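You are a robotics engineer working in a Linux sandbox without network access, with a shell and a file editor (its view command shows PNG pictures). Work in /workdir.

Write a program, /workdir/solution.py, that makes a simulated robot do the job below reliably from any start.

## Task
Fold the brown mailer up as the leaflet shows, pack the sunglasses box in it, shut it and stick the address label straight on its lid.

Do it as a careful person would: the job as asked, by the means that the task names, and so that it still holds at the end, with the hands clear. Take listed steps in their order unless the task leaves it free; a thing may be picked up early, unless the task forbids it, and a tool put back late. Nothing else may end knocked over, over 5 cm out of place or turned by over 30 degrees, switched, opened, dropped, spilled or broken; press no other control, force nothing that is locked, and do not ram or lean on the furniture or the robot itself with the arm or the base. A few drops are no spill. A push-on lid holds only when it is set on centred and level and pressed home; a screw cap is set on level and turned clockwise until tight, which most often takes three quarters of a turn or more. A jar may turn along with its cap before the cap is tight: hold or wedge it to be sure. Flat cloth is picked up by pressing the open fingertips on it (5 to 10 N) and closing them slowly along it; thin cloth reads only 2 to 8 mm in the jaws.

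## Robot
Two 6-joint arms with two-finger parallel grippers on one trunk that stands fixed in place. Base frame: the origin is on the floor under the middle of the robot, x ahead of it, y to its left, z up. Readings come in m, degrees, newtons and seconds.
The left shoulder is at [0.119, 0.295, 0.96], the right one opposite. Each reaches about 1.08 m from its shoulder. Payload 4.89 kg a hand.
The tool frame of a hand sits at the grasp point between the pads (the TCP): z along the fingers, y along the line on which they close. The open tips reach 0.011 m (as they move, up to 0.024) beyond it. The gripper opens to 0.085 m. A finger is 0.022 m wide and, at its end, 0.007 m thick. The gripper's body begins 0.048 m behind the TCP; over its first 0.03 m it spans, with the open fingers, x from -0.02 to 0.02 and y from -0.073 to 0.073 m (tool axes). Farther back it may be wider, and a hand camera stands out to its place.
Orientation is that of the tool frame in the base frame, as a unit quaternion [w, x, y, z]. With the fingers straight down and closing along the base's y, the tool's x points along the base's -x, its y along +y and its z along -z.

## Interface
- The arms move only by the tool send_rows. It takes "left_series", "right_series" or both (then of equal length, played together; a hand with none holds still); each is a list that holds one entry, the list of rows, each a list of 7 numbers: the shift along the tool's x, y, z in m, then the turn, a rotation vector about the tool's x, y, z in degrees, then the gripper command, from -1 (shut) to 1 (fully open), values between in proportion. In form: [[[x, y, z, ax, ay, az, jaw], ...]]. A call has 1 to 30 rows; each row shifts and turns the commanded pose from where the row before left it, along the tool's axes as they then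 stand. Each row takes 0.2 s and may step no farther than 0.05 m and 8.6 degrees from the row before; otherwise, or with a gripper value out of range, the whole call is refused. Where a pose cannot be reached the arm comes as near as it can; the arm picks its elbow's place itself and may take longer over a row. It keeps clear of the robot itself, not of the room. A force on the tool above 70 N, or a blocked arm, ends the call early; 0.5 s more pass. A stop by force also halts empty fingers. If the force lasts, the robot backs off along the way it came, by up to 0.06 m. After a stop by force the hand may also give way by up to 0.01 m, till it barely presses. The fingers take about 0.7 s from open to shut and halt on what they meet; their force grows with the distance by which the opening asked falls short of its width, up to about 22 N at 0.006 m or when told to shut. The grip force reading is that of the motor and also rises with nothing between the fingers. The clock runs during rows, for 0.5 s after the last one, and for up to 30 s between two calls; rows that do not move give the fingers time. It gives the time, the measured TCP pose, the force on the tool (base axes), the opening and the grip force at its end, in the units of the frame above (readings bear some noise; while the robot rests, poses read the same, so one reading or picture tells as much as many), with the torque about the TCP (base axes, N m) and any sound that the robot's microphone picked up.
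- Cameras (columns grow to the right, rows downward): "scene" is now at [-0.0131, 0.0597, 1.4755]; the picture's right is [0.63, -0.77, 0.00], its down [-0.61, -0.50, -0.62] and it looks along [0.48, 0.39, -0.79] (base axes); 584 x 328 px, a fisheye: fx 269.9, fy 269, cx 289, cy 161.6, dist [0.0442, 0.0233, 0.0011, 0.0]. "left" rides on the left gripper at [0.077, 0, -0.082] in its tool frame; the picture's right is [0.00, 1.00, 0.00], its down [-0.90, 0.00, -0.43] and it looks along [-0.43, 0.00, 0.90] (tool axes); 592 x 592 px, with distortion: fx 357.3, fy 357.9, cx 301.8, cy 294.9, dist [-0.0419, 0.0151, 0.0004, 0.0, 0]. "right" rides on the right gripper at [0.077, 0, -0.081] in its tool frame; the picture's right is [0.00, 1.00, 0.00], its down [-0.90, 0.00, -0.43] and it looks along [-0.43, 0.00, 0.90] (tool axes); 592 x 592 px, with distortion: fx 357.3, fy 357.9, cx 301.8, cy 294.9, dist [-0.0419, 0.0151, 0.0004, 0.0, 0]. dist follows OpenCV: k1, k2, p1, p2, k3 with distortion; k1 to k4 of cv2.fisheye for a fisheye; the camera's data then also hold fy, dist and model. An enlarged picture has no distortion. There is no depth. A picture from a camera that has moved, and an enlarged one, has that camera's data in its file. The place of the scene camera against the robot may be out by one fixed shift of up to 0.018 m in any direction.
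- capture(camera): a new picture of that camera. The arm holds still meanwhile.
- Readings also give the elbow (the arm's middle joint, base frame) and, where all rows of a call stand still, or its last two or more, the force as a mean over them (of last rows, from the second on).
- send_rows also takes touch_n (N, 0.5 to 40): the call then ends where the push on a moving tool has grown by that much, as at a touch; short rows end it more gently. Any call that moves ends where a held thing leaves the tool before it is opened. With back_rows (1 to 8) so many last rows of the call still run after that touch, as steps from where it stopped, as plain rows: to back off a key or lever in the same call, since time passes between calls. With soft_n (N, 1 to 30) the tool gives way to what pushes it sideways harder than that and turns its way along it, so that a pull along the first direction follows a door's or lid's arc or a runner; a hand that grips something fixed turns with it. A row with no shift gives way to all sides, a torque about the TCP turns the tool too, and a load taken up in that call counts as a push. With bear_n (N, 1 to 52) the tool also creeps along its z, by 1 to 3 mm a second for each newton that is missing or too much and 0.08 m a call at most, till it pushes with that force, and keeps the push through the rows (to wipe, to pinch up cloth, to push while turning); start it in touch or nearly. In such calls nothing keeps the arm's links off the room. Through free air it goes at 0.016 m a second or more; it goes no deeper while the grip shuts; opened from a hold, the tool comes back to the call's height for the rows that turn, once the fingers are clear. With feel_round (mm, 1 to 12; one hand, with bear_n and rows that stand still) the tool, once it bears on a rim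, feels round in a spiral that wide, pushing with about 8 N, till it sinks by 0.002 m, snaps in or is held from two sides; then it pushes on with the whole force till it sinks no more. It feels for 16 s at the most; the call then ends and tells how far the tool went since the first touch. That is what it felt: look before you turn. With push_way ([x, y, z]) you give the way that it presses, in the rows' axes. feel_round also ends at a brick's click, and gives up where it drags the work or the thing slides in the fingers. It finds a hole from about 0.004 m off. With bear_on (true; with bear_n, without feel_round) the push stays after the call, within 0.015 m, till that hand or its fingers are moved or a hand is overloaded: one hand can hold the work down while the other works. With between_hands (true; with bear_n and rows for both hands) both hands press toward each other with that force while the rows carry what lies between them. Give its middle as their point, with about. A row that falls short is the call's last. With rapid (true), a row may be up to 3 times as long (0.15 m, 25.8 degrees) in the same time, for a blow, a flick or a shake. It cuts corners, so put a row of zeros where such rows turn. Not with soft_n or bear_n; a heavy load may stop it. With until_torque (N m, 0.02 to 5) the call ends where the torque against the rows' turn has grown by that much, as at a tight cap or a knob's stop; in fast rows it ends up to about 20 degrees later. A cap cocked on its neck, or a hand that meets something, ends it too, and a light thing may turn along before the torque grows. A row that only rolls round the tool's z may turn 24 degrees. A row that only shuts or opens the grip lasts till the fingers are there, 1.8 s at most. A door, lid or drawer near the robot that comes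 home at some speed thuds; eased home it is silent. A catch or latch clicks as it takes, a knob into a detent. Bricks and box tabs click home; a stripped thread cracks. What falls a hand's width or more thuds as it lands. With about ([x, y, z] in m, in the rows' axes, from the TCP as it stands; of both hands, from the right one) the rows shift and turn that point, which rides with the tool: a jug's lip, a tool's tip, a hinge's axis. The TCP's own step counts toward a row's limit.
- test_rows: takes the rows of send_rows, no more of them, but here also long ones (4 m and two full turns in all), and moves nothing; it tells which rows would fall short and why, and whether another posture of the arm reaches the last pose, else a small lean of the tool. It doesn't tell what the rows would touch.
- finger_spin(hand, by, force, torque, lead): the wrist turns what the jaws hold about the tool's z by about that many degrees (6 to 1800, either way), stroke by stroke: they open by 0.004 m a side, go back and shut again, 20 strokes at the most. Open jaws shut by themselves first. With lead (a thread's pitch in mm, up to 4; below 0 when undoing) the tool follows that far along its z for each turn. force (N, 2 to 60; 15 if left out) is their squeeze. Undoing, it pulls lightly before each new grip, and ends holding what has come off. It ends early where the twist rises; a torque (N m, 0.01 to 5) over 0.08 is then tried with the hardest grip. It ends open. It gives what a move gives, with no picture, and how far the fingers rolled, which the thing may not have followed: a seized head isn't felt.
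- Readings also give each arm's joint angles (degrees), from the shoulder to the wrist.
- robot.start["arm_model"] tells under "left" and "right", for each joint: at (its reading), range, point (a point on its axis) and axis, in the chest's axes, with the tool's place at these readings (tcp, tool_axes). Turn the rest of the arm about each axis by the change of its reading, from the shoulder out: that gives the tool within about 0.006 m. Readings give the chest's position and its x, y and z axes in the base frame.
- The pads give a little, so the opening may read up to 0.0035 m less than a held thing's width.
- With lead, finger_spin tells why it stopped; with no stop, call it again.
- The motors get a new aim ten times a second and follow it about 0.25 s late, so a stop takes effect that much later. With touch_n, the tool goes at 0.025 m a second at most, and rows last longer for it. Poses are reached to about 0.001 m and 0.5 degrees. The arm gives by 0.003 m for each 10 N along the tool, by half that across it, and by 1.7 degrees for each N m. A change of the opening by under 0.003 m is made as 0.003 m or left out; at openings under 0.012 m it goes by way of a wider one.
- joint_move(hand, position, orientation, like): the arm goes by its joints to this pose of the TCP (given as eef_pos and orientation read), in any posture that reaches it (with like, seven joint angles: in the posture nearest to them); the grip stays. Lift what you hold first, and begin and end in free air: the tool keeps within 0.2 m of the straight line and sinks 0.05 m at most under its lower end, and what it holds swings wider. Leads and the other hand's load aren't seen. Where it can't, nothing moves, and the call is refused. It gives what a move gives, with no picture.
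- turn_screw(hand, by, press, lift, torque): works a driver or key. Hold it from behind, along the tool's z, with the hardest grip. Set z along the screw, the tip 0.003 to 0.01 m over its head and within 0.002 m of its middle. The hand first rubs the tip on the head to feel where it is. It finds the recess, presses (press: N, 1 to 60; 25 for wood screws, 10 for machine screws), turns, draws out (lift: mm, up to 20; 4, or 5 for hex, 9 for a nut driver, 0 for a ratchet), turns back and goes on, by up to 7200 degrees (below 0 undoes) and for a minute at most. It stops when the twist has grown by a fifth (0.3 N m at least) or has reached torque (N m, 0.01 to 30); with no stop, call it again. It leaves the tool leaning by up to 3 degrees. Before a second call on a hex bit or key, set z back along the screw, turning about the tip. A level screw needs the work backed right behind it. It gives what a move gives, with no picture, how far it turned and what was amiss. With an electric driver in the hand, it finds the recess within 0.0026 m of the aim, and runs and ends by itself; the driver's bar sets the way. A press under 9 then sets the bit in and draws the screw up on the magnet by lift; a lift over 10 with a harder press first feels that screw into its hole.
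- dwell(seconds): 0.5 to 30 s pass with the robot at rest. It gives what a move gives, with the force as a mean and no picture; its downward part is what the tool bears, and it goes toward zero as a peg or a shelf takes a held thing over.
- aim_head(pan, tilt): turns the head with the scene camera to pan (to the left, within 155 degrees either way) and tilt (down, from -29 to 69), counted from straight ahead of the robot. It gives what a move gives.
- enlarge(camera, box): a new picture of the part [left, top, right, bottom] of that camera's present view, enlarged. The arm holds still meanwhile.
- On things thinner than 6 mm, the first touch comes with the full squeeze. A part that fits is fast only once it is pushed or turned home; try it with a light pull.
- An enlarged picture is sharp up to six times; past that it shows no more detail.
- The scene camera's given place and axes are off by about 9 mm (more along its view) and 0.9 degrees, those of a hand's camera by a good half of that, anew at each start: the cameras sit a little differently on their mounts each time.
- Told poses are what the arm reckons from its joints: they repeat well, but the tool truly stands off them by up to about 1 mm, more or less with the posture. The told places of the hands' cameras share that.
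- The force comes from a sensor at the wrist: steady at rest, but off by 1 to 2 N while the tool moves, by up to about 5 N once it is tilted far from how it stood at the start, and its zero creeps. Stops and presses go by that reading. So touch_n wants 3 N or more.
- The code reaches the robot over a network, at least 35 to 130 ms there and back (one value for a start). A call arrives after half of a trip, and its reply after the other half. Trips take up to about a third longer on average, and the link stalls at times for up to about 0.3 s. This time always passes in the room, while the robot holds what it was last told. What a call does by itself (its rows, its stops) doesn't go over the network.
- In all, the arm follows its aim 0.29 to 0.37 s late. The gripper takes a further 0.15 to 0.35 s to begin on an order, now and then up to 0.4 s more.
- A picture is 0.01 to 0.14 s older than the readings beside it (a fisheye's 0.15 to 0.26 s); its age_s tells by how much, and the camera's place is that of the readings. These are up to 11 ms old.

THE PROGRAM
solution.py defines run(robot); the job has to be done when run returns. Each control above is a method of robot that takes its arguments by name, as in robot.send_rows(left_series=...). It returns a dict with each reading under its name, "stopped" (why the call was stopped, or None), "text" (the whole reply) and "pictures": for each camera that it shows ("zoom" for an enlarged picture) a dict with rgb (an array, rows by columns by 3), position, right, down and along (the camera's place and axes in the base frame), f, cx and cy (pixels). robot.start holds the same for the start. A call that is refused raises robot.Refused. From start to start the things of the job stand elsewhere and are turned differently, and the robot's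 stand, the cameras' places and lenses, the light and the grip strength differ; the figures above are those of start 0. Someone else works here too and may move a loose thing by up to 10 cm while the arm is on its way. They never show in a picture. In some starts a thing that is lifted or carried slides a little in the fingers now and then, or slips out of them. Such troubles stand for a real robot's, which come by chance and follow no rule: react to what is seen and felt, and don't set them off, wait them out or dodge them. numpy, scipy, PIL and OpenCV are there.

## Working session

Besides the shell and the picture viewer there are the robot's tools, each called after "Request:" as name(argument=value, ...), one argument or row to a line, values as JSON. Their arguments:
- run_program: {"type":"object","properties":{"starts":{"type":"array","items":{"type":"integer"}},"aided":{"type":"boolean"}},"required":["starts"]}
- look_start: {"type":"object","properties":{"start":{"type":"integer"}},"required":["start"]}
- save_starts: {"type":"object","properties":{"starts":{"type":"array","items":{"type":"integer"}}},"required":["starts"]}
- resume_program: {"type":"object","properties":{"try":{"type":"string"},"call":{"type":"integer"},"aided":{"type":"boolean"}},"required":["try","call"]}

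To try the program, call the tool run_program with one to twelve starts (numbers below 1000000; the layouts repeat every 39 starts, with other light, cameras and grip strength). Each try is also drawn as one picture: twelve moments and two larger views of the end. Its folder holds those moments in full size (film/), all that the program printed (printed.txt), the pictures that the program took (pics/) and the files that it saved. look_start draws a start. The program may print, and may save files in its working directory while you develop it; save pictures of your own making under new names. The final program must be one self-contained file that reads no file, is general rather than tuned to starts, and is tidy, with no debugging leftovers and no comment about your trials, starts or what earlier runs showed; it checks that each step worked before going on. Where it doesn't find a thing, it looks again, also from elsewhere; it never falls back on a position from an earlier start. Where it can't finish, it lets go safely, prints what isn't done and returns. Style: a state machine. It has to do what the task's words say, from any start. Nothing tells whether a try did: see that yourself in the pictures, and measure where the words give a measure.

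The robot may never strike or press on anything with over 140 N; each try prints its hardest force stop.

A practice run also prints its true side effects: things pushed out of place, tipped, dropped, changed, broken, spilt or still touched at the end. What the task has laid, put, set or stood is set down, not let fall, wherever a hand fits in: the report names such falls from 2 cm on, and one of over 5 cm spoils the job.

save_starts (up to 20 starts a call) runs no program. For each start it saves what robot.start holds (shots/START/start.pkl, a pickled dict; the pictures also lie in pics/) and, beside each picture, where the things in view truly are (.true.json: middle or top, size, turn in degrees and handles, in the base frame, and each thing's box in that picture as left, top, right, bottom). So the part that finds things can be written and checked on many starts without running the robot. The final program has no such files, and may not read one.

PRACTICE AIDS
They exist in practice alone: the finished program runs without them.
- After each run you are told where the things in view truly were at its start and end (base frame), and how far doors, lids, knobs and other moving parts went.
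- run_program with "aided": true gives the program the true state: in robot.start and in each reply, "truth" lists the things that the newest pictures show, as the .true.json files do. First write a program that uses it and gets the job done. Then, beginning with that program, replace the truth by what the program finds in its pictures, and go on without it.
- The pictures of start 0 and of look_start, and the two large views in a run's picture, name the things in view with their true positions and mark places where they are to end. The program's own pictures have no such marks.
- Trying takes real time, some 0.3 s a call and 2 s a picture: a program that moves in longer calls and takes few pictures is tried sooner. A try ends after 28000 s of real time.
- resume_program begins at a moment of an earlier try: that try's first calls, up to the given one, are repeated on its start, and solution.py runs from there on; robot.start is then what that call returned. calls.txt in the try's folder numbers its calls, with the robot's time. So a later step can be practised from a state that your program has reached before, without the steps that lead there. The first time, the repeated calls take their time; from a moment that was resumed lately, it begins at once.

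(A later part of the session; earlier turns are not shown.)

```bash
cd /workdir && sed -n 700,974p src/d_job.py
```

```text
    def fetch_box(self):
        """Bring the sunglasses box to where the hand can take it from straight above."""
        if length(self.way_to_zone()) < 20:
            return 'pick_box'
        self.shove_box(self.way_to_zone())
        return 'fetch_box'

    def pick_box(self):
        """Take the sunglasses box by its long sides.  The jaws halt at its width first: a knock or a hard grip would crack it."""
        hand, width = self.near, BOX_SIZE[1]

        def across():
            turn = self.box.yaw - self.bench.yaw
            return attitude(hand.easiest(turn, turn + 180))

        if not self.over_box(lambda top: (top + UP * 160, across(), 80)):
            return 'fetch_box'
        hand.fly((self.box_top() + UP * 45, across()))
        before, self.box = self.box, self.eyes.box(self.box)
        if before.offset(self.box)[0] > 8:
            return 'fetch_box'
        hand.fly((self.box_top() + UP * 15, across()))
        if hand.feel((self.box_top() - UP * (GRIP_DEPTH + tip_reach(80) - tip_reach(width)),)):
            raise Trouble('the fingers met the sunglasses box from above')
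        for play in (6, 3, 0, -3, -6):
            hand.grip(width + play, wait=0.6)
            if play < 0 and hand.squeeze > GENTLE_GRIP:
                self.load = 'box'
                return 'pack'
        raise Trouble('the sunglasses box is not between the fingers')

    def packed(self):
        top = self.mailer.out([(u, v, CARD + BOX_SIZE[2]) for u in range(-63, 64, 7) for v in range(-10, 26, 5)])
        return self.eyes.shows('teal', top) > 0.55

    def pack(self):
        """Carry the box round the mailer, see how it sits in the fingers and set it in under the tuck flap."""
        hand, flip = self.near, np.diag([1, -1, -1])
        self.rig.frame = self.mailer
        pose = attitude(hand.easiest(0, 180), 13, 270)
        wanted, slip, offset = tool_axes(pose) @ flip, np.eye(3), UP * (GRIP_DEPTH - BOX_SIZE[2])

        def box_at(v, z):
            """The waypoint that puts the box's middle at v and its lowest edge at z."""
            bottom = np.array([0, v + 18 * sind(13), z + 27 * sind(13)])
            return bottom - wanted @ offset, attitude_of(wanted @ slip.T @ flip, pose[0])

        hand.carrying = True
        hand.fly(hand.above(105), step=20)
        if hand.tip[0] > 150 and hand.tip[1] > -60:
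            hand.fly(((205, 20, 105),), ((165, -70, 110), pose), step=25)
        self.hover(hand, box_at(-95, 85), anywhere=True)
        tip, upright = self.mailer.out(hand.tip), hand.measured()[1] @ flip
        place, axes = self.eyes.posed('sunglasses box', 'teal', BOX, tip + upright @ offset, upright, (12, 1, 6, 1, 8, 1), (0, -25, 25))
        slip, offset = upright.T @ axes, (place - tip) @ axes
        hand.fly(box_at(-60, 80), box_at(-24, 72), step=20)
        hand.feel(box_at(-20, 55), box_at(2, 20), box_at(7, 3.5), force=8)
        if hand.tip[2] > box_at(7, 12)[0][2]:
            raise Trouble('the sunglasses box does not go into the mailer')
        hand.carrying, self.load = False, None
        hand.grip(62, wait=0.4)
        hand.fly(box_at(0, 22), box_at(-18, 42), box_at(-40, 65), box_at(-90, 130), step=15)
        self.measure()
        if not self.packed():
            raise Trouble('the sunglasses box does not lie in the mailer')
        return self.staged('square_wings')

    def square_wings(self):
        """Nudge in a wing that stands out so far that it would land on the side wall."""
        hand = self.near
        self.look(*[('wing', side) for side in SIDES])
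        for side in SIDES:
            if self.folds['wing', side] < 89 and self.folds['lid'] < 25:
                self.folds['wing', side] = 93
                spot = mailer_plates(self.folds)[list(PANELS).index(('wing', side)), 0, 4:6].mean(axis=0) + (side * 11, 8, 0)
                beside = spot + side * 30 * U
                hand.lead_with()
                hand.fly(hand.above(260), (at_height(beside, 260), attitude(hand.easiest(0, 180)), 0), (beside,))
                hand.move((spot,), step=4, wait=1)
                hand.fly((beside,), (at_height(beside, 260),))
        return 'shut'

    def shut(self):
        """Bring the lid down, bend the tuck flap in behind the front wall and press the lid home."""
        hand, helper, side = self.near, self.far, self.far.side

        def leaning(angle):
            return attitude(90 - 90 * hand.side, angle, 90)

        def on_lid(lid, lean, gap=0):
            face = np.array([0, cosd(lid), sind(lid)])
            into = -hand.finger * tool_axes(leaning(lean))[:, 1] @ face
            return astride_tuck(lid, 0, 0)[0] + face * 7 * max(0, into, -into * (gap < 10)), leaning(lean), gap

        def astride(lid, tuck, reach):
            place, other = astride_tuck(lid, tuck, reach)
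            span = other - place
            return place, leaning(np.degrees(np.arctan2(span[2], -span[1]))), length(span)

        self.hold_down(helper, np.array([side * 103, 0, WALL_TOP - 5]), sided(side, 180, 30, 180), force=15)
        hand.lead_with(leaning(0), V)
        hand.fly(((0, -60, 290),), ((0, 95, 270), leaning(14), 0), on_lid(-12, 28))
        hand.move(*[on_lid(lid, np.interp(lid, (0, 48), (30, 45))) for lid in arc(-12, 48, step=5)], step=8, wait=0.4)
        if helper.force[2] < 7:
            raise Trouble('the mailer has slid from under the finger')
        hand.move(on_lid(48, 45, astride(48, 40, 42)[2]), astride(48, 40, 42), grip=15)
        hand.move(*[astride(48, tuck, np.interp(tuck, (70, 100), (42, 32))) for tuck in arc(40, 116, step=6)], grip=4, wait=0.6)
        hand.move(*[astride(lid, 116, 32) for lid in arc(48, 69, step=3)], wait=0.4)
        hand.move((*astride(69, 116, 32)[:2], 55), on_lid(69, 0, 55), grip=6, turn=6, wait=0.2)
        hand.move(*[on_lid(lid, 0, 55) for lid in arc(69, 89, step=3)], wait=0.4)
        hand.press(12)
        hand.withdraw(200)
        helper.withdraw()
        self.stand_off()
        self.folds.update(lid=91, tuck=89)
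        self.measure('lid')
        if self.folds['lid'] < 84:
            raise Trouble('the lid is not shut')
        self.folds['lid'] = 91
        return 'peel_label'

    # -- the label

    def room_for(self, hand, frame, place, pose):
        """The least of the arm's play and its distances from the table and from the wall at the table's right end."""
        axes = frame.axes @ tool_axes(pose)
        rods, play = hand.links(frame.out(place) - axes[:, 2] * tip_reach(0), axes)
        ends = [(self.bench.into(end), radius) for *ends, radius in rods[:-1] for end in ends]
        return min(play, *(min(-end[0] - 15, max(end[2], -end[1])) - radius for end, radius in ends))

    def peel_label(self):
        """Pinch a corner of the label's free strip, turn it upright and draw the label off the feeder."""
        hand = self.near

        def corner(slope, skew, pull=0):
            place = LABEL_CREASE + U * PINCH_SIDEWAYS + sloping(slope) * (7 + 11 * sind(skew) + pull)
            return place, label_pose(slope, skew)

        def merit(skew):
            room = min(self.room_for(hand, self.feeder, *corner(slope, skew, pull))
                       for slope, pull in ((38, 0), (65, 0), (97, 0), (90, 110)))
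            return min(room, 25) - skew / 20

        self.rig.frame, skew = self.feeder, max(range(0, 60, 5), key=merit)
        place, pose = corner(38, skew)
        hand.lead_with()
        hand.fly(hand.above(220), (place + (-40 * sind(skew), -70, 130), pose, 46))
        for waypoint in (place + (-15 * sind(skew), -60, 45), place + (0, -45, 8)):
            hand.fly((waypoint, pose), step=20)
            before, self.feeder = self.feeder, self.eyes.feeder(self.feeder)
            self.rig.frame = self.feeder
            if before.offset(self.feeder)[0] > 12:
                return 'peel_label'
        hand.fly((place + (0, -4, -2), pose), step=20)
        unloaded = hand.force
        hand.move((place, pose, 0), grip=6, wait=1)
        hand.move(*[corner(slope, skew) for slope in arc(38, 97, step=5)], turn=5, wait=0.6)
        self.rig.frame = self.feeder.moved(y=np.clip(0.4 * (hand.force[1] - unloaded[1] + 1), 0, 4))
        hand.move(corner(97, skew), wait=0.4)
        for pull in range(4, 33, 4):
            hand.move(corner(97, skew, pull), step=2, wait=0.4)
            if pull >= 16 and hand.force[2] > unloaded[2] - 3.5:
                break
        else:
            hand.move(corner(97, skew), step=2)
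            raise Trouble('the label does not come off the feeder')
        place, pose = corner(90, skew, pull)
        hand.fly((place + (0, 20, 50), pose), (place + (0, 20, 100),), step=8)
        self.load, self.skew = 'label', skew
        return 'stick_label'

    def stick_label(self):
        """Lay the label down from its far edge, then hold it with one finger while the glued one comes off."""
        hand, skew = self.near, self.skew
        self.rig.frame = self.mailer
        self.hover(hand, ((LABEL_PLACE[0] + PINCH_SIDEWAYS, 50, 205), label_pose(90, skew)), anywhere=True)
        tip, hanging = self.mailer.out(hand.tip), self.mailer.axes @ np.c_[U, -UP, V]
        place = tip + hanging @ (-PINCH_SIDEWAYS, 26 + 11 * sind(skew), 0)
        try:
            place, axes = self.eyes.posed('label', 'pale', LABEL, place, hanging, (6, 6, 2, 3, 1, 6), names=(self.far.name, 'scene'))
        except Lost:
            self.load = None
            raise
        (sideways, down, _), slant = (place - tip) @ axes, bearing(axes[:, 0] @ hanging)
        skew += slant
        far_edge = LABEL_PLACE + (-sideways, LABEL_SIZE / 2, 0)

        def laying(slope, corner_slope, lift=0):
            crease = far_edge + sloping(slope) * LABEL_SIZE * 2 / 3
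            return crease + sloping(corner_slope) * (down - LABEL_SIZE / 6) + UP * lift, label_pose(corner_slope, skew)

        hand.fly(laying(65, 65, 40), laying(45, 45, 22), step=20)
        self.look()
        hand.move(laying(45, 45), step=4, wait=0.4)
        hand.move(*[laying(slope, 45) for slope in arc(45, 1, step=4)], wait=0.4)
        hand.move(*[laying(1, slope) for slope in arc(45, 110, step=6)], wait=0.4)
        place, pose = laying(1, 110)
        hand.lead_with(pose, -V)
        hand.move((place, pose, 18), grip=5, wait=0.6)
        hand.press(6)
        hand.lead_with(pose, V)
        hand.move((hand.tip - UP * 1.5, pose, 72), grip=3, wait=0.6)
        hand.withdraw(130)
        self.load = None
        return 'rub_label'

    def rub_label(self):
        """Press the label on all over and check how it lies."""
        hand = self.near
        hand.lead_with()
        self.hover(hand, (LABEL_PLACE + UP * 110, attitude(hand.easiest(90, 270)), 0), anywhere=True)
        for u, v in ((0, 0), (0, 1), (1, 1), (1, 0), (1, -1), (0, -1), (-1, -1), (-1, 0), (-1, 1)):
            spot = LABEL_PLACE + np.array([u, v, 0]) * LABEL_SIZE / 3
            hand.fly(hand.above(spot[2] + 10), (spot + UP * 10,), (spot + UP * 5,))
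            hand.press(10)
        hand.fly(hand.above(100), (LABEL_PLACE + (0, -60, 220), None, FULL_GAP))
        self.look()
        _, axes = self.eyes.posed('label', 'pale', LABEL, self.mailer.out(LABEL_PLACE), self.mailer.axes, (8, 8, 1, 0.5, 0.5, 6))
        print(f'The label lies {abs(bearing(axes[:, 0] @ self.mailer.axes)):.1f} degrees from straight.')
        return 'done'


# ---------------------------------------------------------------- planning the blank's way

def edge_points(polygons):
    return np.unique(np.linspace(polygons, np.roll(polygons, 1, axis=1), 6).reshape(-1, 3), axis=0)


BLANK_PIVOT = -52 * V
WORK_AREA = block((-650, 0, 0), (0, 430, 0))
FEEDER_BERTH = block((-75, -55, 0), (75, 100, 0))[0, 0]
PUSHING_HAND = edge_points(block((90, 236, 0), (124, 276, 0))[0])
BLANK_POINTS = edge_points(BLANK[:, 0])


def next_move(blank, goal, free, box, feeder, shoulder):
    """The first of the fewest turns and slides that lead the blank past the other things: (turn, place to slide to)."""
    error, bench, step = wrap(goal.yaw - blank.yaw), free.bench, 12
    if abs(error) < SQUARE_ENOUGH:
        return 0, goal.centre
    blank_room, hand_room = (free.room(box.out(BOX[0, 0]), feeder.out(corners)) for corners in (FEEDER[0, 0], FEEDER_BERTH))
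    size = np.array([28, 30])
    cells = np.indices(size).reshape(2, -1).T
    here = np.clip((bench.into(blank.out(BLANK_PIVOT))[:2] - (-620, -40)) // step, 0, size - 1).astype(int)
    shifts = (cells - here) * step @ bench.axes.T[:2]
    between = [(cells[:, None] * (4 - part) + cells * part + 2) // 4 @ (size[1], 1) for part in (1, 2, 3, 4)]
    slides = 1 + np.linalg.norm(shifts[:, None] - shifts, axis=-1) / 300

    def crowding(room, points):
        """For each shift, a cost that grows as the shifted points come near something."""
        column, row = np.moveaxis(free.cell_of(points + shifts[:, None]), -1, 0)
        return np.maximum(0, 1 - map_coordinates(room, [row, column], order=1, mode='nearest').min(axis=1) / 10) ** 2

    turns = np.linspace(0, error, int(np.ceil(abs(error) / 5)) + 1)
    frames = [blank.swung(BLANK_PIVOT, turn) for turn in turns]
    tipping = np.array([bench.into(frame.out(V * 55) + shifts)[:, 1] < 70 for frame in frames])
    risks = 99 * tipping + [crowding(blank_room, frame.out(BLANK_POINTS)) * 0.6 for frame in frames]
    remaining = np.empty_like(risks)
    remaining[-1] = np.linalg.norm(frames[-1].centre + shifts - goal.centre, axis=1) / 300
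    for now in range(len(turns) - 2, -1, -1):
        hand = frames[now].out(PUSHING_HAND * (np.sign(error), 1, 1))
        too_far = np.linalg.norm((hand.mean(axis=0) + shifts - shoulder)[:, :2], axis=1) > 890
        by_turn = np.maximum.accumulate(risks[now + 1:now + 8]) + remaining[now + 1:now + 8]
        turning = 1 + 3 * crowding(hand_room, hand) + 99 * too_far + by_turn.min(axis=0)
        sliding = slides + np.max([risks[now][place] for place in between], axis=0) + turning
        remaining[now] = np.minimum(turning, sliding.min(axis=1))
    here = here @ (size[1], 1)
    if turning[here] <= sliding[here].min():
        return turns[1 + by_turn[:, here].argmin()], None
    return 0, blank.centre + shifts[sliding[here].argmin()]


def run(robot):
    Job(robot).work()
```

```bash
cd /workdir && cat src/a_geometry.py src/b_hand.py
```

```text
"""Fold the mailer, pack the sunglasses box in it, shut it and stick the label on its lid.

Lengths are in mm and angles in degrees.  Places are given in frames that lie on the table top.
In the mailer's frame u runs to its right, v toward its lid and z up, from the middle of its floor.
"""
import re
from collections import Counter, namedtuple

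import cv2
import numpy as np
from scipy.linalg import block_diag
from scipy.ndimage import distance_transform_edt, map_coordinates
from scipy.spatial.transform import Rotation

TABLE_HEIGHT = 740.0
U, V, UP = np.eye(3)
SIDES = (-1, 1)


class Trouble(Exception):
    """A step did not go as it should."""


class Lost(Trouble):
    """A thing does not show in the pictures."""


# ---------------------------------------------------------------- geometry

def sind(angle):
    return np.sin(np.radians(angle))


def cosd(angle):
    return np.cos(np.radians(angle))


def wrap(angle, period=360):
    return (angle + period / 2) % period - period / 2


def heading(angle):
    return np.array([cosd(angle), sind(angle), 0.0])


def bearing(vector):
    return np.degrees(np.arctan2(vector[1], vector[0]))


def length(vector):
    return float(np.linalg.norm(vector))


def turned(vector):
    """The rotation matrix of a rotation vector."""
    return Rotation.from_rotvec(vector, degrees=True).as_matrix()


def arc(*angles, step=8):
    """Angles that run from each of the given ones to the next."""
    return np.concatenate([np.linspace(a, b, int(abs(b - a) / step) + 2) for a, b in zip(angles, angles[1:])])


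def at_height(point, z):
    return np.array([point[0], point[1], z])


class Frame:
    """A place and a turn on the table top."""

    def __init__(self, centre, yaw):
        self.centre = at_height(centre, TABLE_HEIGHT)
        self.yaw = float(yaw)
        self.axes = turned(UP * yaw)

    def out(self, points):
        return self.centre + np.asarray(points, float) @ self.axes.T

    def into(self, points):
        return (np.asarray(points, float) - self.centre) @ self.axes

    def moved(self, x=0.0, y=0.0, turn=0.0):
        return Frame(self.out((x, y, 0)), self.yaw + turn)

    def swung(self, pivot, turn):
        return self.moved(*(pivot - turned(UP * turn) @ pivot)[:2], turn)

    def offset(self, other):
        """How far the other frame lies off, and by how much it is turned."""
        return length(other.centre - self.centre), abs(wrap(other.yaw - self.yaw))


def attitude(camera, lean=0.0, toward=0.0):
    """A tool that points down, its camera toward one bearing and its wrist leaning toward another."""
    return np.array([camera, lean * cosd(toward), lean * sind(toward)])


def sided(side, camera, lean, toward):
    """An attitude as given for the mailer's left side, mirrored for its right."""
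    return attitude(camera, lean, toward) if side < 0 else attitude(180 - camera, lean, 180 - toward)


def tool_axes(pose):
    return turned([-pose[2], pose[1], 0]) @ turned(UP * pose[0]) @ np.diag([1.0, -1.0, -1.0])


def attitude_of(axes, camera_near):
    wrist = -axes[:, 2]
    level = length(wrist[:2])
    lean = np.degrees(np.arctan2(level, wrist[2])) * wrist[:2] / max(level, 1e-9)
    camera = bearing(turned([lean[1], -lean[0], 0]) @ axes[:, 0])
    return np.array([camera_near + wrap(camera - camera_near), *lean])


def wristward(pose):
    return -tool_axes(pose)[:, 2]


# ---------------------------------------------------------------- the things

def both_ways(outline, flip):
    """An outline together with its mirror image."""
    return list(outline) + [(u * flip[0], v * flip[1]) for u, v in outline[::-1]]


def mailer_panels():
    """For each panel: the one it hangs on, a point and the axis of its crease, and its flat outline."""
    across, along = (-1, 1), (1, -1)
    panels = {
        'floor': (None, None, None, both_ways([(98.7, -59.6), (98.7, 59.6)], across)),
        'front': ('floor', -59.6 * V, -U, both_ways([(94.5, -122), (94.5, -59.6)], across)),
        'back': ('floor', 59.6 * V, U, both_ways([(94.5, 59.6), (94.5, 122)], across)),
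        'lid': ('back', 122 * V, U, both_ways([(86.3, 122), (86.3, 236.2)], across)),
        'tuck': ('lid', 236.2 * V, U, both_ways([(82.4, 236.2), (82.4, 275), (76.4, 288.3), (62.4, 294.1)], across)),
    }
    ear = [(94.5, 63.3), (150, 63.3), (150, 104.8), (123, 119.2), (94.5, 119.2)]
    wing = [(86.3, 124.8), (90, 124.8), (112.4, 135.2), (127.6, 152), (140.7, 175), (140.7, 212.8), (86.3, 230.6)]
    for side in SIDES:
        for name, parent, crease, outline in (
                ('front ear', 'front', 94.5, [(u, -v) for u, v in ear]),
                ('back ear', 'back', 94.5, ear),
                ('outer', 'floor', 98.7, both_ways([(98.7, 61), (162.6, 61)], along)),
                ('top', ('outer', side), 162.6, both_ways([(162.6, 56.4), (169.6, 56.4)], along)),
                ('inner', ('top', side), 169.6, both_ways([(169.6, 55.4), (230.1, 54)], along)),
                ('wing', 'lid', 86.3, wing)):
            panels[name, side] = (parent, side * crease * U, -side * V, [(side * u, v) for u, v in outline])
    return panels


PANELS = mailer_panels()
CREASES = list(PANELS)[1:]
CARD = 3.0
WALL_TOP = 66.0
BOX_SIZE = np.array([155.0, 54.0, 36.0])
LABEL_SIZE = 100.0
LABEL_CREASE = np.array([0.0, -LABEL_SIZE / 6, 75.0])


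def mailer_plates(folds):
    """The under and upper face of each panel, eight corners each, with the creases at these angles."""
    placed, plates = {}, []
    for name, (parent, point, axis, outline) in PANELS.items():
        axes, shift = placed.get(parent, (np.eye(3), np.zeros(3)))
        if folds.get(name):
            crease, fold = point + UP * CARD / 3, turned(axis * folds[name])
            axes, shift = axes @ fold, shift + axes @ (crease - fold @ crease)
        placed[name] = axes, shift
        corners = outline + outline[-1:] * (8 - len(outline))
        plates.append(np.array([[(u, v, z) for u, v in corners] for z in (0, CARD)]) @ axes.T + shift)
    return np.array(plates)


def block(low, high):
    """A block between two corners, in the form of the mailer's plates."""
    corners = [(low[0], low[1]), (high[0], low[1]), (high[0], high[1]), (low[0], high[1])]
    return np.array([[[(x, y, z) for x, y in corners] for z in (low[2], high[2])]], float)


BOX = block(BOX_SIZE * (-0.5, -0.5, 0), BOX_SIZE * (0.5, 0.5, 1))
LABEL = block((-LABEL_SIZE / 2, -LABEL_SIZE / 2, -0.2), (LABEL_SIZE / 2, LABEL_SIZE / 2, 0.2))
FEEDER = block((-57, -20, 0), (57, 86, 74))
TABLE = block((-2000, 0, -29), (0, 2000, 0))
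BLANK = mailer_plates({})


# ---------------------------------------------------------------- the robot

FULL_GAP = 85.0
ROWS_A_CALL = 30
ROWS_A_SECOND = 5


def tip_reach(gap):
    """How far the fingertips stand out beyond the TCP at this opening."""
    return np.sqrt(57.2 ** 2 - (gap / 2 - 5.5) ** 2) - 32.6


class Rig:
    """The robot, its last readings, the sounds it heard and the frame in which places are given."""

    def __init__(self, robot):
        self.robot = robot
        self.readings = robot.start
        self.sounds = []
        self.frame = Frame((600, 0), -90)
        self.hands = [Hand(self, 'left', -1), Hand(self, 'right', 1)]

    def send(self, **arguments):
        self.readings = self.robot.send_rows(**arguments)
        for line in re.findall(r'heard: (.*)', self.readings['text']):
            self.sounds += re.findall(r'\w+', line)
        return self.readings


class Hand:
    """One arm.  A waypoint is (place, attitude, opening); what is left out stays as it was.

    The place is that of the fingertips' middle or, after lead_with, that of one finger's tip.
    """

    def __init__(self, rig, name, side):
        self.rig, self.name, self.side = rig, name, side
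        start = rig.readings
        self.shoulder = (np.array(start['arm_model'][name]['point'][0]) + start['chest position']) * 1000
        self.gap = min(FULL_GAP, self.width)
        self.finger = 0
        self.carrying = self.pinning = False
        self.position = np.zeros(3)
        self.pose = attitude(self.easy_bearing())
        self.resync()

    # -- readings

    @property
    def width(self):
        return self.rig.readings[self.name + '_gripper_width'] * 1000

    @property
    def squeeze(self):
        return self.rig.readings[self.name + '_finger_force']

    @property
    def force(self):
        return np.array(self.rig.readings[self.name + '_ft_force']) @ self.rig.frame.axes

    @property
    def tip(self):
        position, axes = self.measured()
        return self.rig.frame.into(position + axes @ self.tip_offset(self.gap))

    def measured(self):
        w, x, y, z = self.rig.readings[self.name + '_orientation']
        return np.array(self.rig.readings[self.name + '_eef_pos']) * 1000, Rotation.from_quat([x, y, z, w]).as_matrix()

    def resync(self, samples=1):
        """Draw the reckoned pose toward the measured one; rows are steps from the reckoned pose."""
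        position, axes = self.measured()
        self.position = self.position + (position - self.position) / samples
        self.pose = self.pose + (attitude_of(axes, self.pose[0]) - self.pose) / samples
        self.samples = samples - 1

    # -- poses

    def tip_offset(self, gap):
        return np.array([0, self.finger * gap / 2, tip_reach(gap)])

    def lead_with(self, pose=None, way=None):
        """Let places mean the tip of the finger that lies this way; with no arguments, the middle again."""
        self.finger = 0 if pose is None else np.sign(tool_axes(pose)[:, 1] @ way)

    def easy_bearing(self):
        """The camera's bearing in the base frame with the wrist in the middle of its range."""
        return 180 + bearing(self.rig.frame.centre - self.shoulder) - 12 * self.side

    def easiest(self, *bearings):
        return min(bearings, key=lambda camera: abs(wrap(camera + self.rig.frame.yaw - self.easy_bearing())))

    def in_base(self, pose, before):
        """An attitude in the base frame, reached from the one before without winding the wrist up."""
        frame = self.rig.frame
        camera = pose[0] + frame.yaw
        near = before[0] if abs(wrap(camera - before[0])) < 25 else self.easy_bearing()
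        return np.array([near + wrap(camera - near), *(frame.axes[:2, :2] @ pose[1:])])

    def links(self, position, axes):
        """The arm as rods (end, end, radius) with its TCP at this pose, and the play left in reach and roll."""
        wrist = position - 242 * axes[:, 2]
        span = wrist - self.shoulder
        swing = bearing(span) - self.side * np.degrees(np.arcsin(min(1, 133 / length(span[:2]))))
        outward, inward = heading(swing), self.side * heading(swing + 90)
        stub = np.cross(inward, axes[:, 2])
        knee = wrist + 100 * self.side * stub / max(length(stub), 1e-6)
        ahead, above = (knee - self.shoulder) @ outward, (knee - self.shoulder)[2]
        stretch = np.hypot(ahead, above)
        opening = np.arccos(np.clip((425 ** 2 + stretch ** 2 - 392 ** 2) / (850 * stretch), -1, 1))
        rise = np.arctan2(above, ahead) + opening
        elbow = self.shoulder + 425 * (outward * np.cos(rise) + UP * np.sin(rise))
        forearm = knee - 127 * inward
        rods = [(self.shoulder + 138 * inward, elbow + 138 * inward, 60), (elbow + 150 * inward, elbow, 60),
                (elbow, forearm, 42), (forearm - 20 * inward, knee, 42), (knee, wrist, 42),
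                (wrist - 20 * axes[:, 2], position - 60 * axes[:, 2], 42)]
        roll = np.degrees(np.arccos(np.clip((knee - wrist) @ axes[:, 0] / 100, -1, 1)))
        return rods, min(817 - stretch, 2 * (172 - roll))

    def shape(self, own_camera):
        """Rods that cover the arm, the hand and its fingers as they stand; its own camera sees only the fingers."""
        position, axes = self.measured()
        rods = [(one, other, radius + 14) for one, other, radius in self.links(position, axes)[0]]
        rods += [(position - 100 * axes[:, 2], position + axes @ (85, 0, -100), 30), (self.shoulder - UP * 160, self.shoulder, 90)]
        rods = [] if own_camera else rods
        for side in SIDES:
            base, knuckle, tip = (position + axes @ (0, side * y, z) for y, z in (
                (50, -65), (self.width / 2 + 16, -20), (self.width / 2 + 4, tip_reach(self.width) - 7)))
            rods += [(base, knuckle, 22), (knuckle, tip, 14)]
        return rods

    # -- moving

    def plan(self, waypoints, step, turn, grip):
        """One (tip in the base frame, attitude in the base frame, opening) for each row."""
        last = self.position + tool_axes(self.pose) @ self.tip_offset(self.gap), self.pose, self.gap
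        aims = []
        for aim in waypoints:
            aim = [old if new is None else new for new, old in zip(aim, last)]
            shift, swing, squeeze = (new - old for new, old in zip(aim, last))
            rows = max(length(shift) / step, (abs(swing[0]) + length(swing[1:])) / turn, abs(squeeze) / grip, 1)
            for part in np.linspace(0, 1, int(np.ceil(rows)) + 1)[1:]:
                aims.append((last[0] + shift * part, last[1] + swing * part, last[2] + squeeze * part))
            last = aim
        return aims

    def play(self, aims, **options):
        """Send one call's rows; tell why it ended early, if it did."""
        rows = []
        for tip, pose, gap in aims:
            before, axes = tool_axes(self.pose), tool_axes(pose)
            position = tip - axes @ self.tip_offset(gap)
            swing = Rotation.from_matrix(before.T @ axes).as_rotvec(degrees=True)
            row = [*((position - self.position) @ before / 1000), *swing, np.clip(2 * gap / FULL_GAP - 1, -1, 1)]
            rows.append([float(number) for number in row])
            self.position, self.pose, self.gap = position, pose, gap
        reply = self.rig.send(**{self.name + '_series': [rows]}, **options)
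        self.pinning = 'bear_on' in options
        why = reply['stopped'] or ('out of reach' if 'out of reach' in reply['text'] else None)
        if why or 'bear_n' in options:
            self.resync()
        return why

    def follow(self, waypoints, step=35, turn=8, grip=FULL_GAP, wait=0.0, **options):
        """Go through the waypoints and then wait; tell why the arm stopped, if it did."""
        aims, last = [], self.pose
        for place, pose, gap in ((*waypoint, None, None)[:3] for waypoint in waypoints):
            last = last if pose is None else self.in_base(pose, last)
            aims.append((None if place is None else self.rig.frame.out(place), last, gap))
        aims = self.plan(aims, step, turn, grip)
        aims += aims[-1:] * round(wait * ROWS_A_SECOND)
        while aims:
            why = self.play(aims[:ROWS_A_CALL], **options)
            if why and 'held thing' in why and not self.carrying:
                row = re.search(r'row (\d+)', why)
                aims = self.plan(aims[int(row.group(1)) - 1 if row else 0:], step, turn, grip)
            elif why:
                return why
            else:
                aims = aims[ROWS_A_CALL:]
        return None

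    def move(self, *waypoints, **options):
        why = self.follow(waypoints, **options)
        if why:
            raise Trouble(f'the {self.name} arm stopped: {why}')

    def fly(self, *waypoints, **options):
        """Move and end in free air, where the readings can correct the reckoned pose."""
        self.move(*waypoints, wait=0.2, **options)
        self.resync(min(self.samples + 2, 4))

    def grip(self, gap, wait=0.0):
        """Open or shut the fingers while the hand stays where it is."""
        self.gap = gap
        self.move((None,), wait=wait)

    def feel(self, *waypoints, force=5):
        """Go slowly through the waypoints; tell whether the hand met something on the way."""
        why = self.follow(waypoints, step=4, touch_n=force)
        if why and 'changed by' not in why:
            raise Trouble(f'the {self.name} arm stopped: {why}')
        return bool(why)

    def press(self, force, *waypoints, **options):
        """Push straight down with this force, standing still or along the waypoints."""
        down = [float(part) for part in -self.measured()[1][2]]
        if not waypoints:
            waypoints, options = [(None,)], dict(options, wait=1.4)
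        self.move(*waypoints, bear_n=force, push_way=down, **options)

    def land(self, place, pose, height=65, force=5):
        """Come in along the tool with shut fingers, feeling the way from this height on, and touch down on a place."""
        self.lead_with()
        back = wristward(pose)
        self.fly((place + back * height / back[2], pose, 0))
        touched = self.feel((place + back * 10 + UP * 6,), (place - UP * 8,), force=force)
        if not touched or abs(self.tip[2] - place[2] - 3) > 8:
            raise Trouble(f'the {self.name} hand did not land where it should')

    def pin(self, place, pose, height=65, force=30):
        """Land on a place and keep pressing on it while the other hand works."""
        self.land(place, pose, height)
        self.press(force, bear_on=True)

    def withdraw(self, height=150):
        """Lift off and back away along the tool."""
        back = -self.measured()[1][:, 2] @ self.rig.frame.axes
        clear = self.tip + UP * 12
        self.fly((clear,), (clear + back * max(0, height - clear[2]) / max(back[2], 0.5),))

    def above(self, height):
        """The waypoint straight over the fingertips at this height, or where they are if that is higher."""
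        return (at_height(self.tip, max(self.tip[2], height)),)

    def sighting(self, target, distance, pose):
        """The waypoint from which the hand's camera sees the target clear of the fingers."""
        self.lead_with()
        camera = np.array([77, 0, -82]) + distance * np.array([-sind(12), 0, cosd(12)])
        return target + tool_axes(pose) @ (self.tip_offset(FULL_GAP) - camera), pose, FULL_GAP
```

```bash
cd /workdir && sed -n 316,386p src/d_job.py
```

```text
                return self.step
            if raised:
                turn, place = wrap(goal.yaw - self.mailer.yaw) * (distance < 20 and turn >= SQUARE_ENOUGH), goal.centre
            else:
                turn, place = next_move(self.mailer, goal, self.free, self.box, self.feeder, self.near.shoulder)
            if turn:
                self.turn_blank(turn, raised)
            else:
                self.slide_blank(place, raised)
            self.measure()
        raise Trouble('the blank does not come to lie at the table\'s edge')

    def over_blank(self, spot, pose):
        """Bring the near hand over a spot; tell whether the blank is still where it was."""
        hand, before = self.near, self.mailer
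        hand.lead_with()
        over = spot + wristward(pose) * self.height()
        self.hover(hand, hand.above(self.height()), (over, pose, 0), anywhere=True)
        return before.offset(self.mailer)[0] < 15

    def slide_blank(self, place, raised):
        """Drag the blank under a fingertip, which slips on it by about a sixth of the way."""
        hand, spot = self.near, np.array([0, 20 if raised else 35, CARD])
        pose = attitude(270, 23, 270 + 38 * hand.side) if raised else attitude(hand.pose[0] - self.mailer.yaw)
        if self.over_blank(spot, pose):
            way = at_height(self.mailer.into(place), 0)
            way /= np.ceil(length(way) / LONGEST_SLIDE)
            hand.land(spot, pose, height=65 if raised else 25)
            hand.press(15)
            hand.press(15, (hand.tip + way * (1.2 + 4 / length(way)),), step=8)
            hand.withdraw()
            self.place_mailer(self.mailer.moved(*way[:2]))

    def turn_blank(self, turn, raised):
        """Push the tuck flap sideways or, once that is off the table, the right side flap."""
        hand, way = self.near, np.sign(turn)
        if raised:
            spot, aside, pivot = np.array([215, -way * 65, 0.5]), -way * 15 * V, np.array([-45, 20, 0])
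            camera, lean = 0, 0
        else:
            spot, aside, pivot = np.array([way * 94, 256, 2.0]), way * 15 * U, BLANK_PIVOT
            camera, lean = hand.easiest(turn / 2, turn / 2 + 180) - turn / 2, 15
        if self.over_blank(spot + aside, attitude(camera, lean, 270)):
            hand.fly((spot + aside + UP * 12,))
            swing = [(pivot + turned(UP * angle) @ (spot - pivot), attitude(camera + angle, lean, 270 + angle))
                     for angle in arc(0, turn, step=3)]
            hand.move((spot + aside,), *swing, step=8)
            clear = swing[-1][0] + turned(UP * turn) @ aside / 2
            hand.fly((clear,), (clear + UP * 150,))
            self.place_mailer(self.mailer.swung(pivot, turn))

    # -- front and back walls

    def lift_back(self):
        """Tip the blank over the table's edge, get a finger under the tuck flap and break the back crease."""
        hand, helper, side = self.near, self.far, self.near.side
        outward = 90 - 55 * side
        pose, way = attitude(outward + 180, 49 - 3 * side, outward), heading(outward)
        helper_pose, seesaw = attitude(270, 25, 270 - 45 * side), np.array([-25 * side, -85, CARD])

        def lifting(*angles):
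            return raising(np.array([80 * side, 59, CARD / 2]), V, 217, 20, arc(*angles, step=6), pose)

        under = at_height(lifting(9, 9)[0][0] - way * 4, 11)
        hand.lead_with()
        helper.lead_with()
        hand.fly(hand.above(150), (under + way * 30 + UP * 120, pose, 0))
        self.hover(helper, (seesaw + wristward(helper_pose) * 150, helper_pose, 0))
        hand.fly((under + way * 30 + UP * 120,), (under + way * 40,))
        helper.fly((seesaw + UP * 15,))
        self.look()
```

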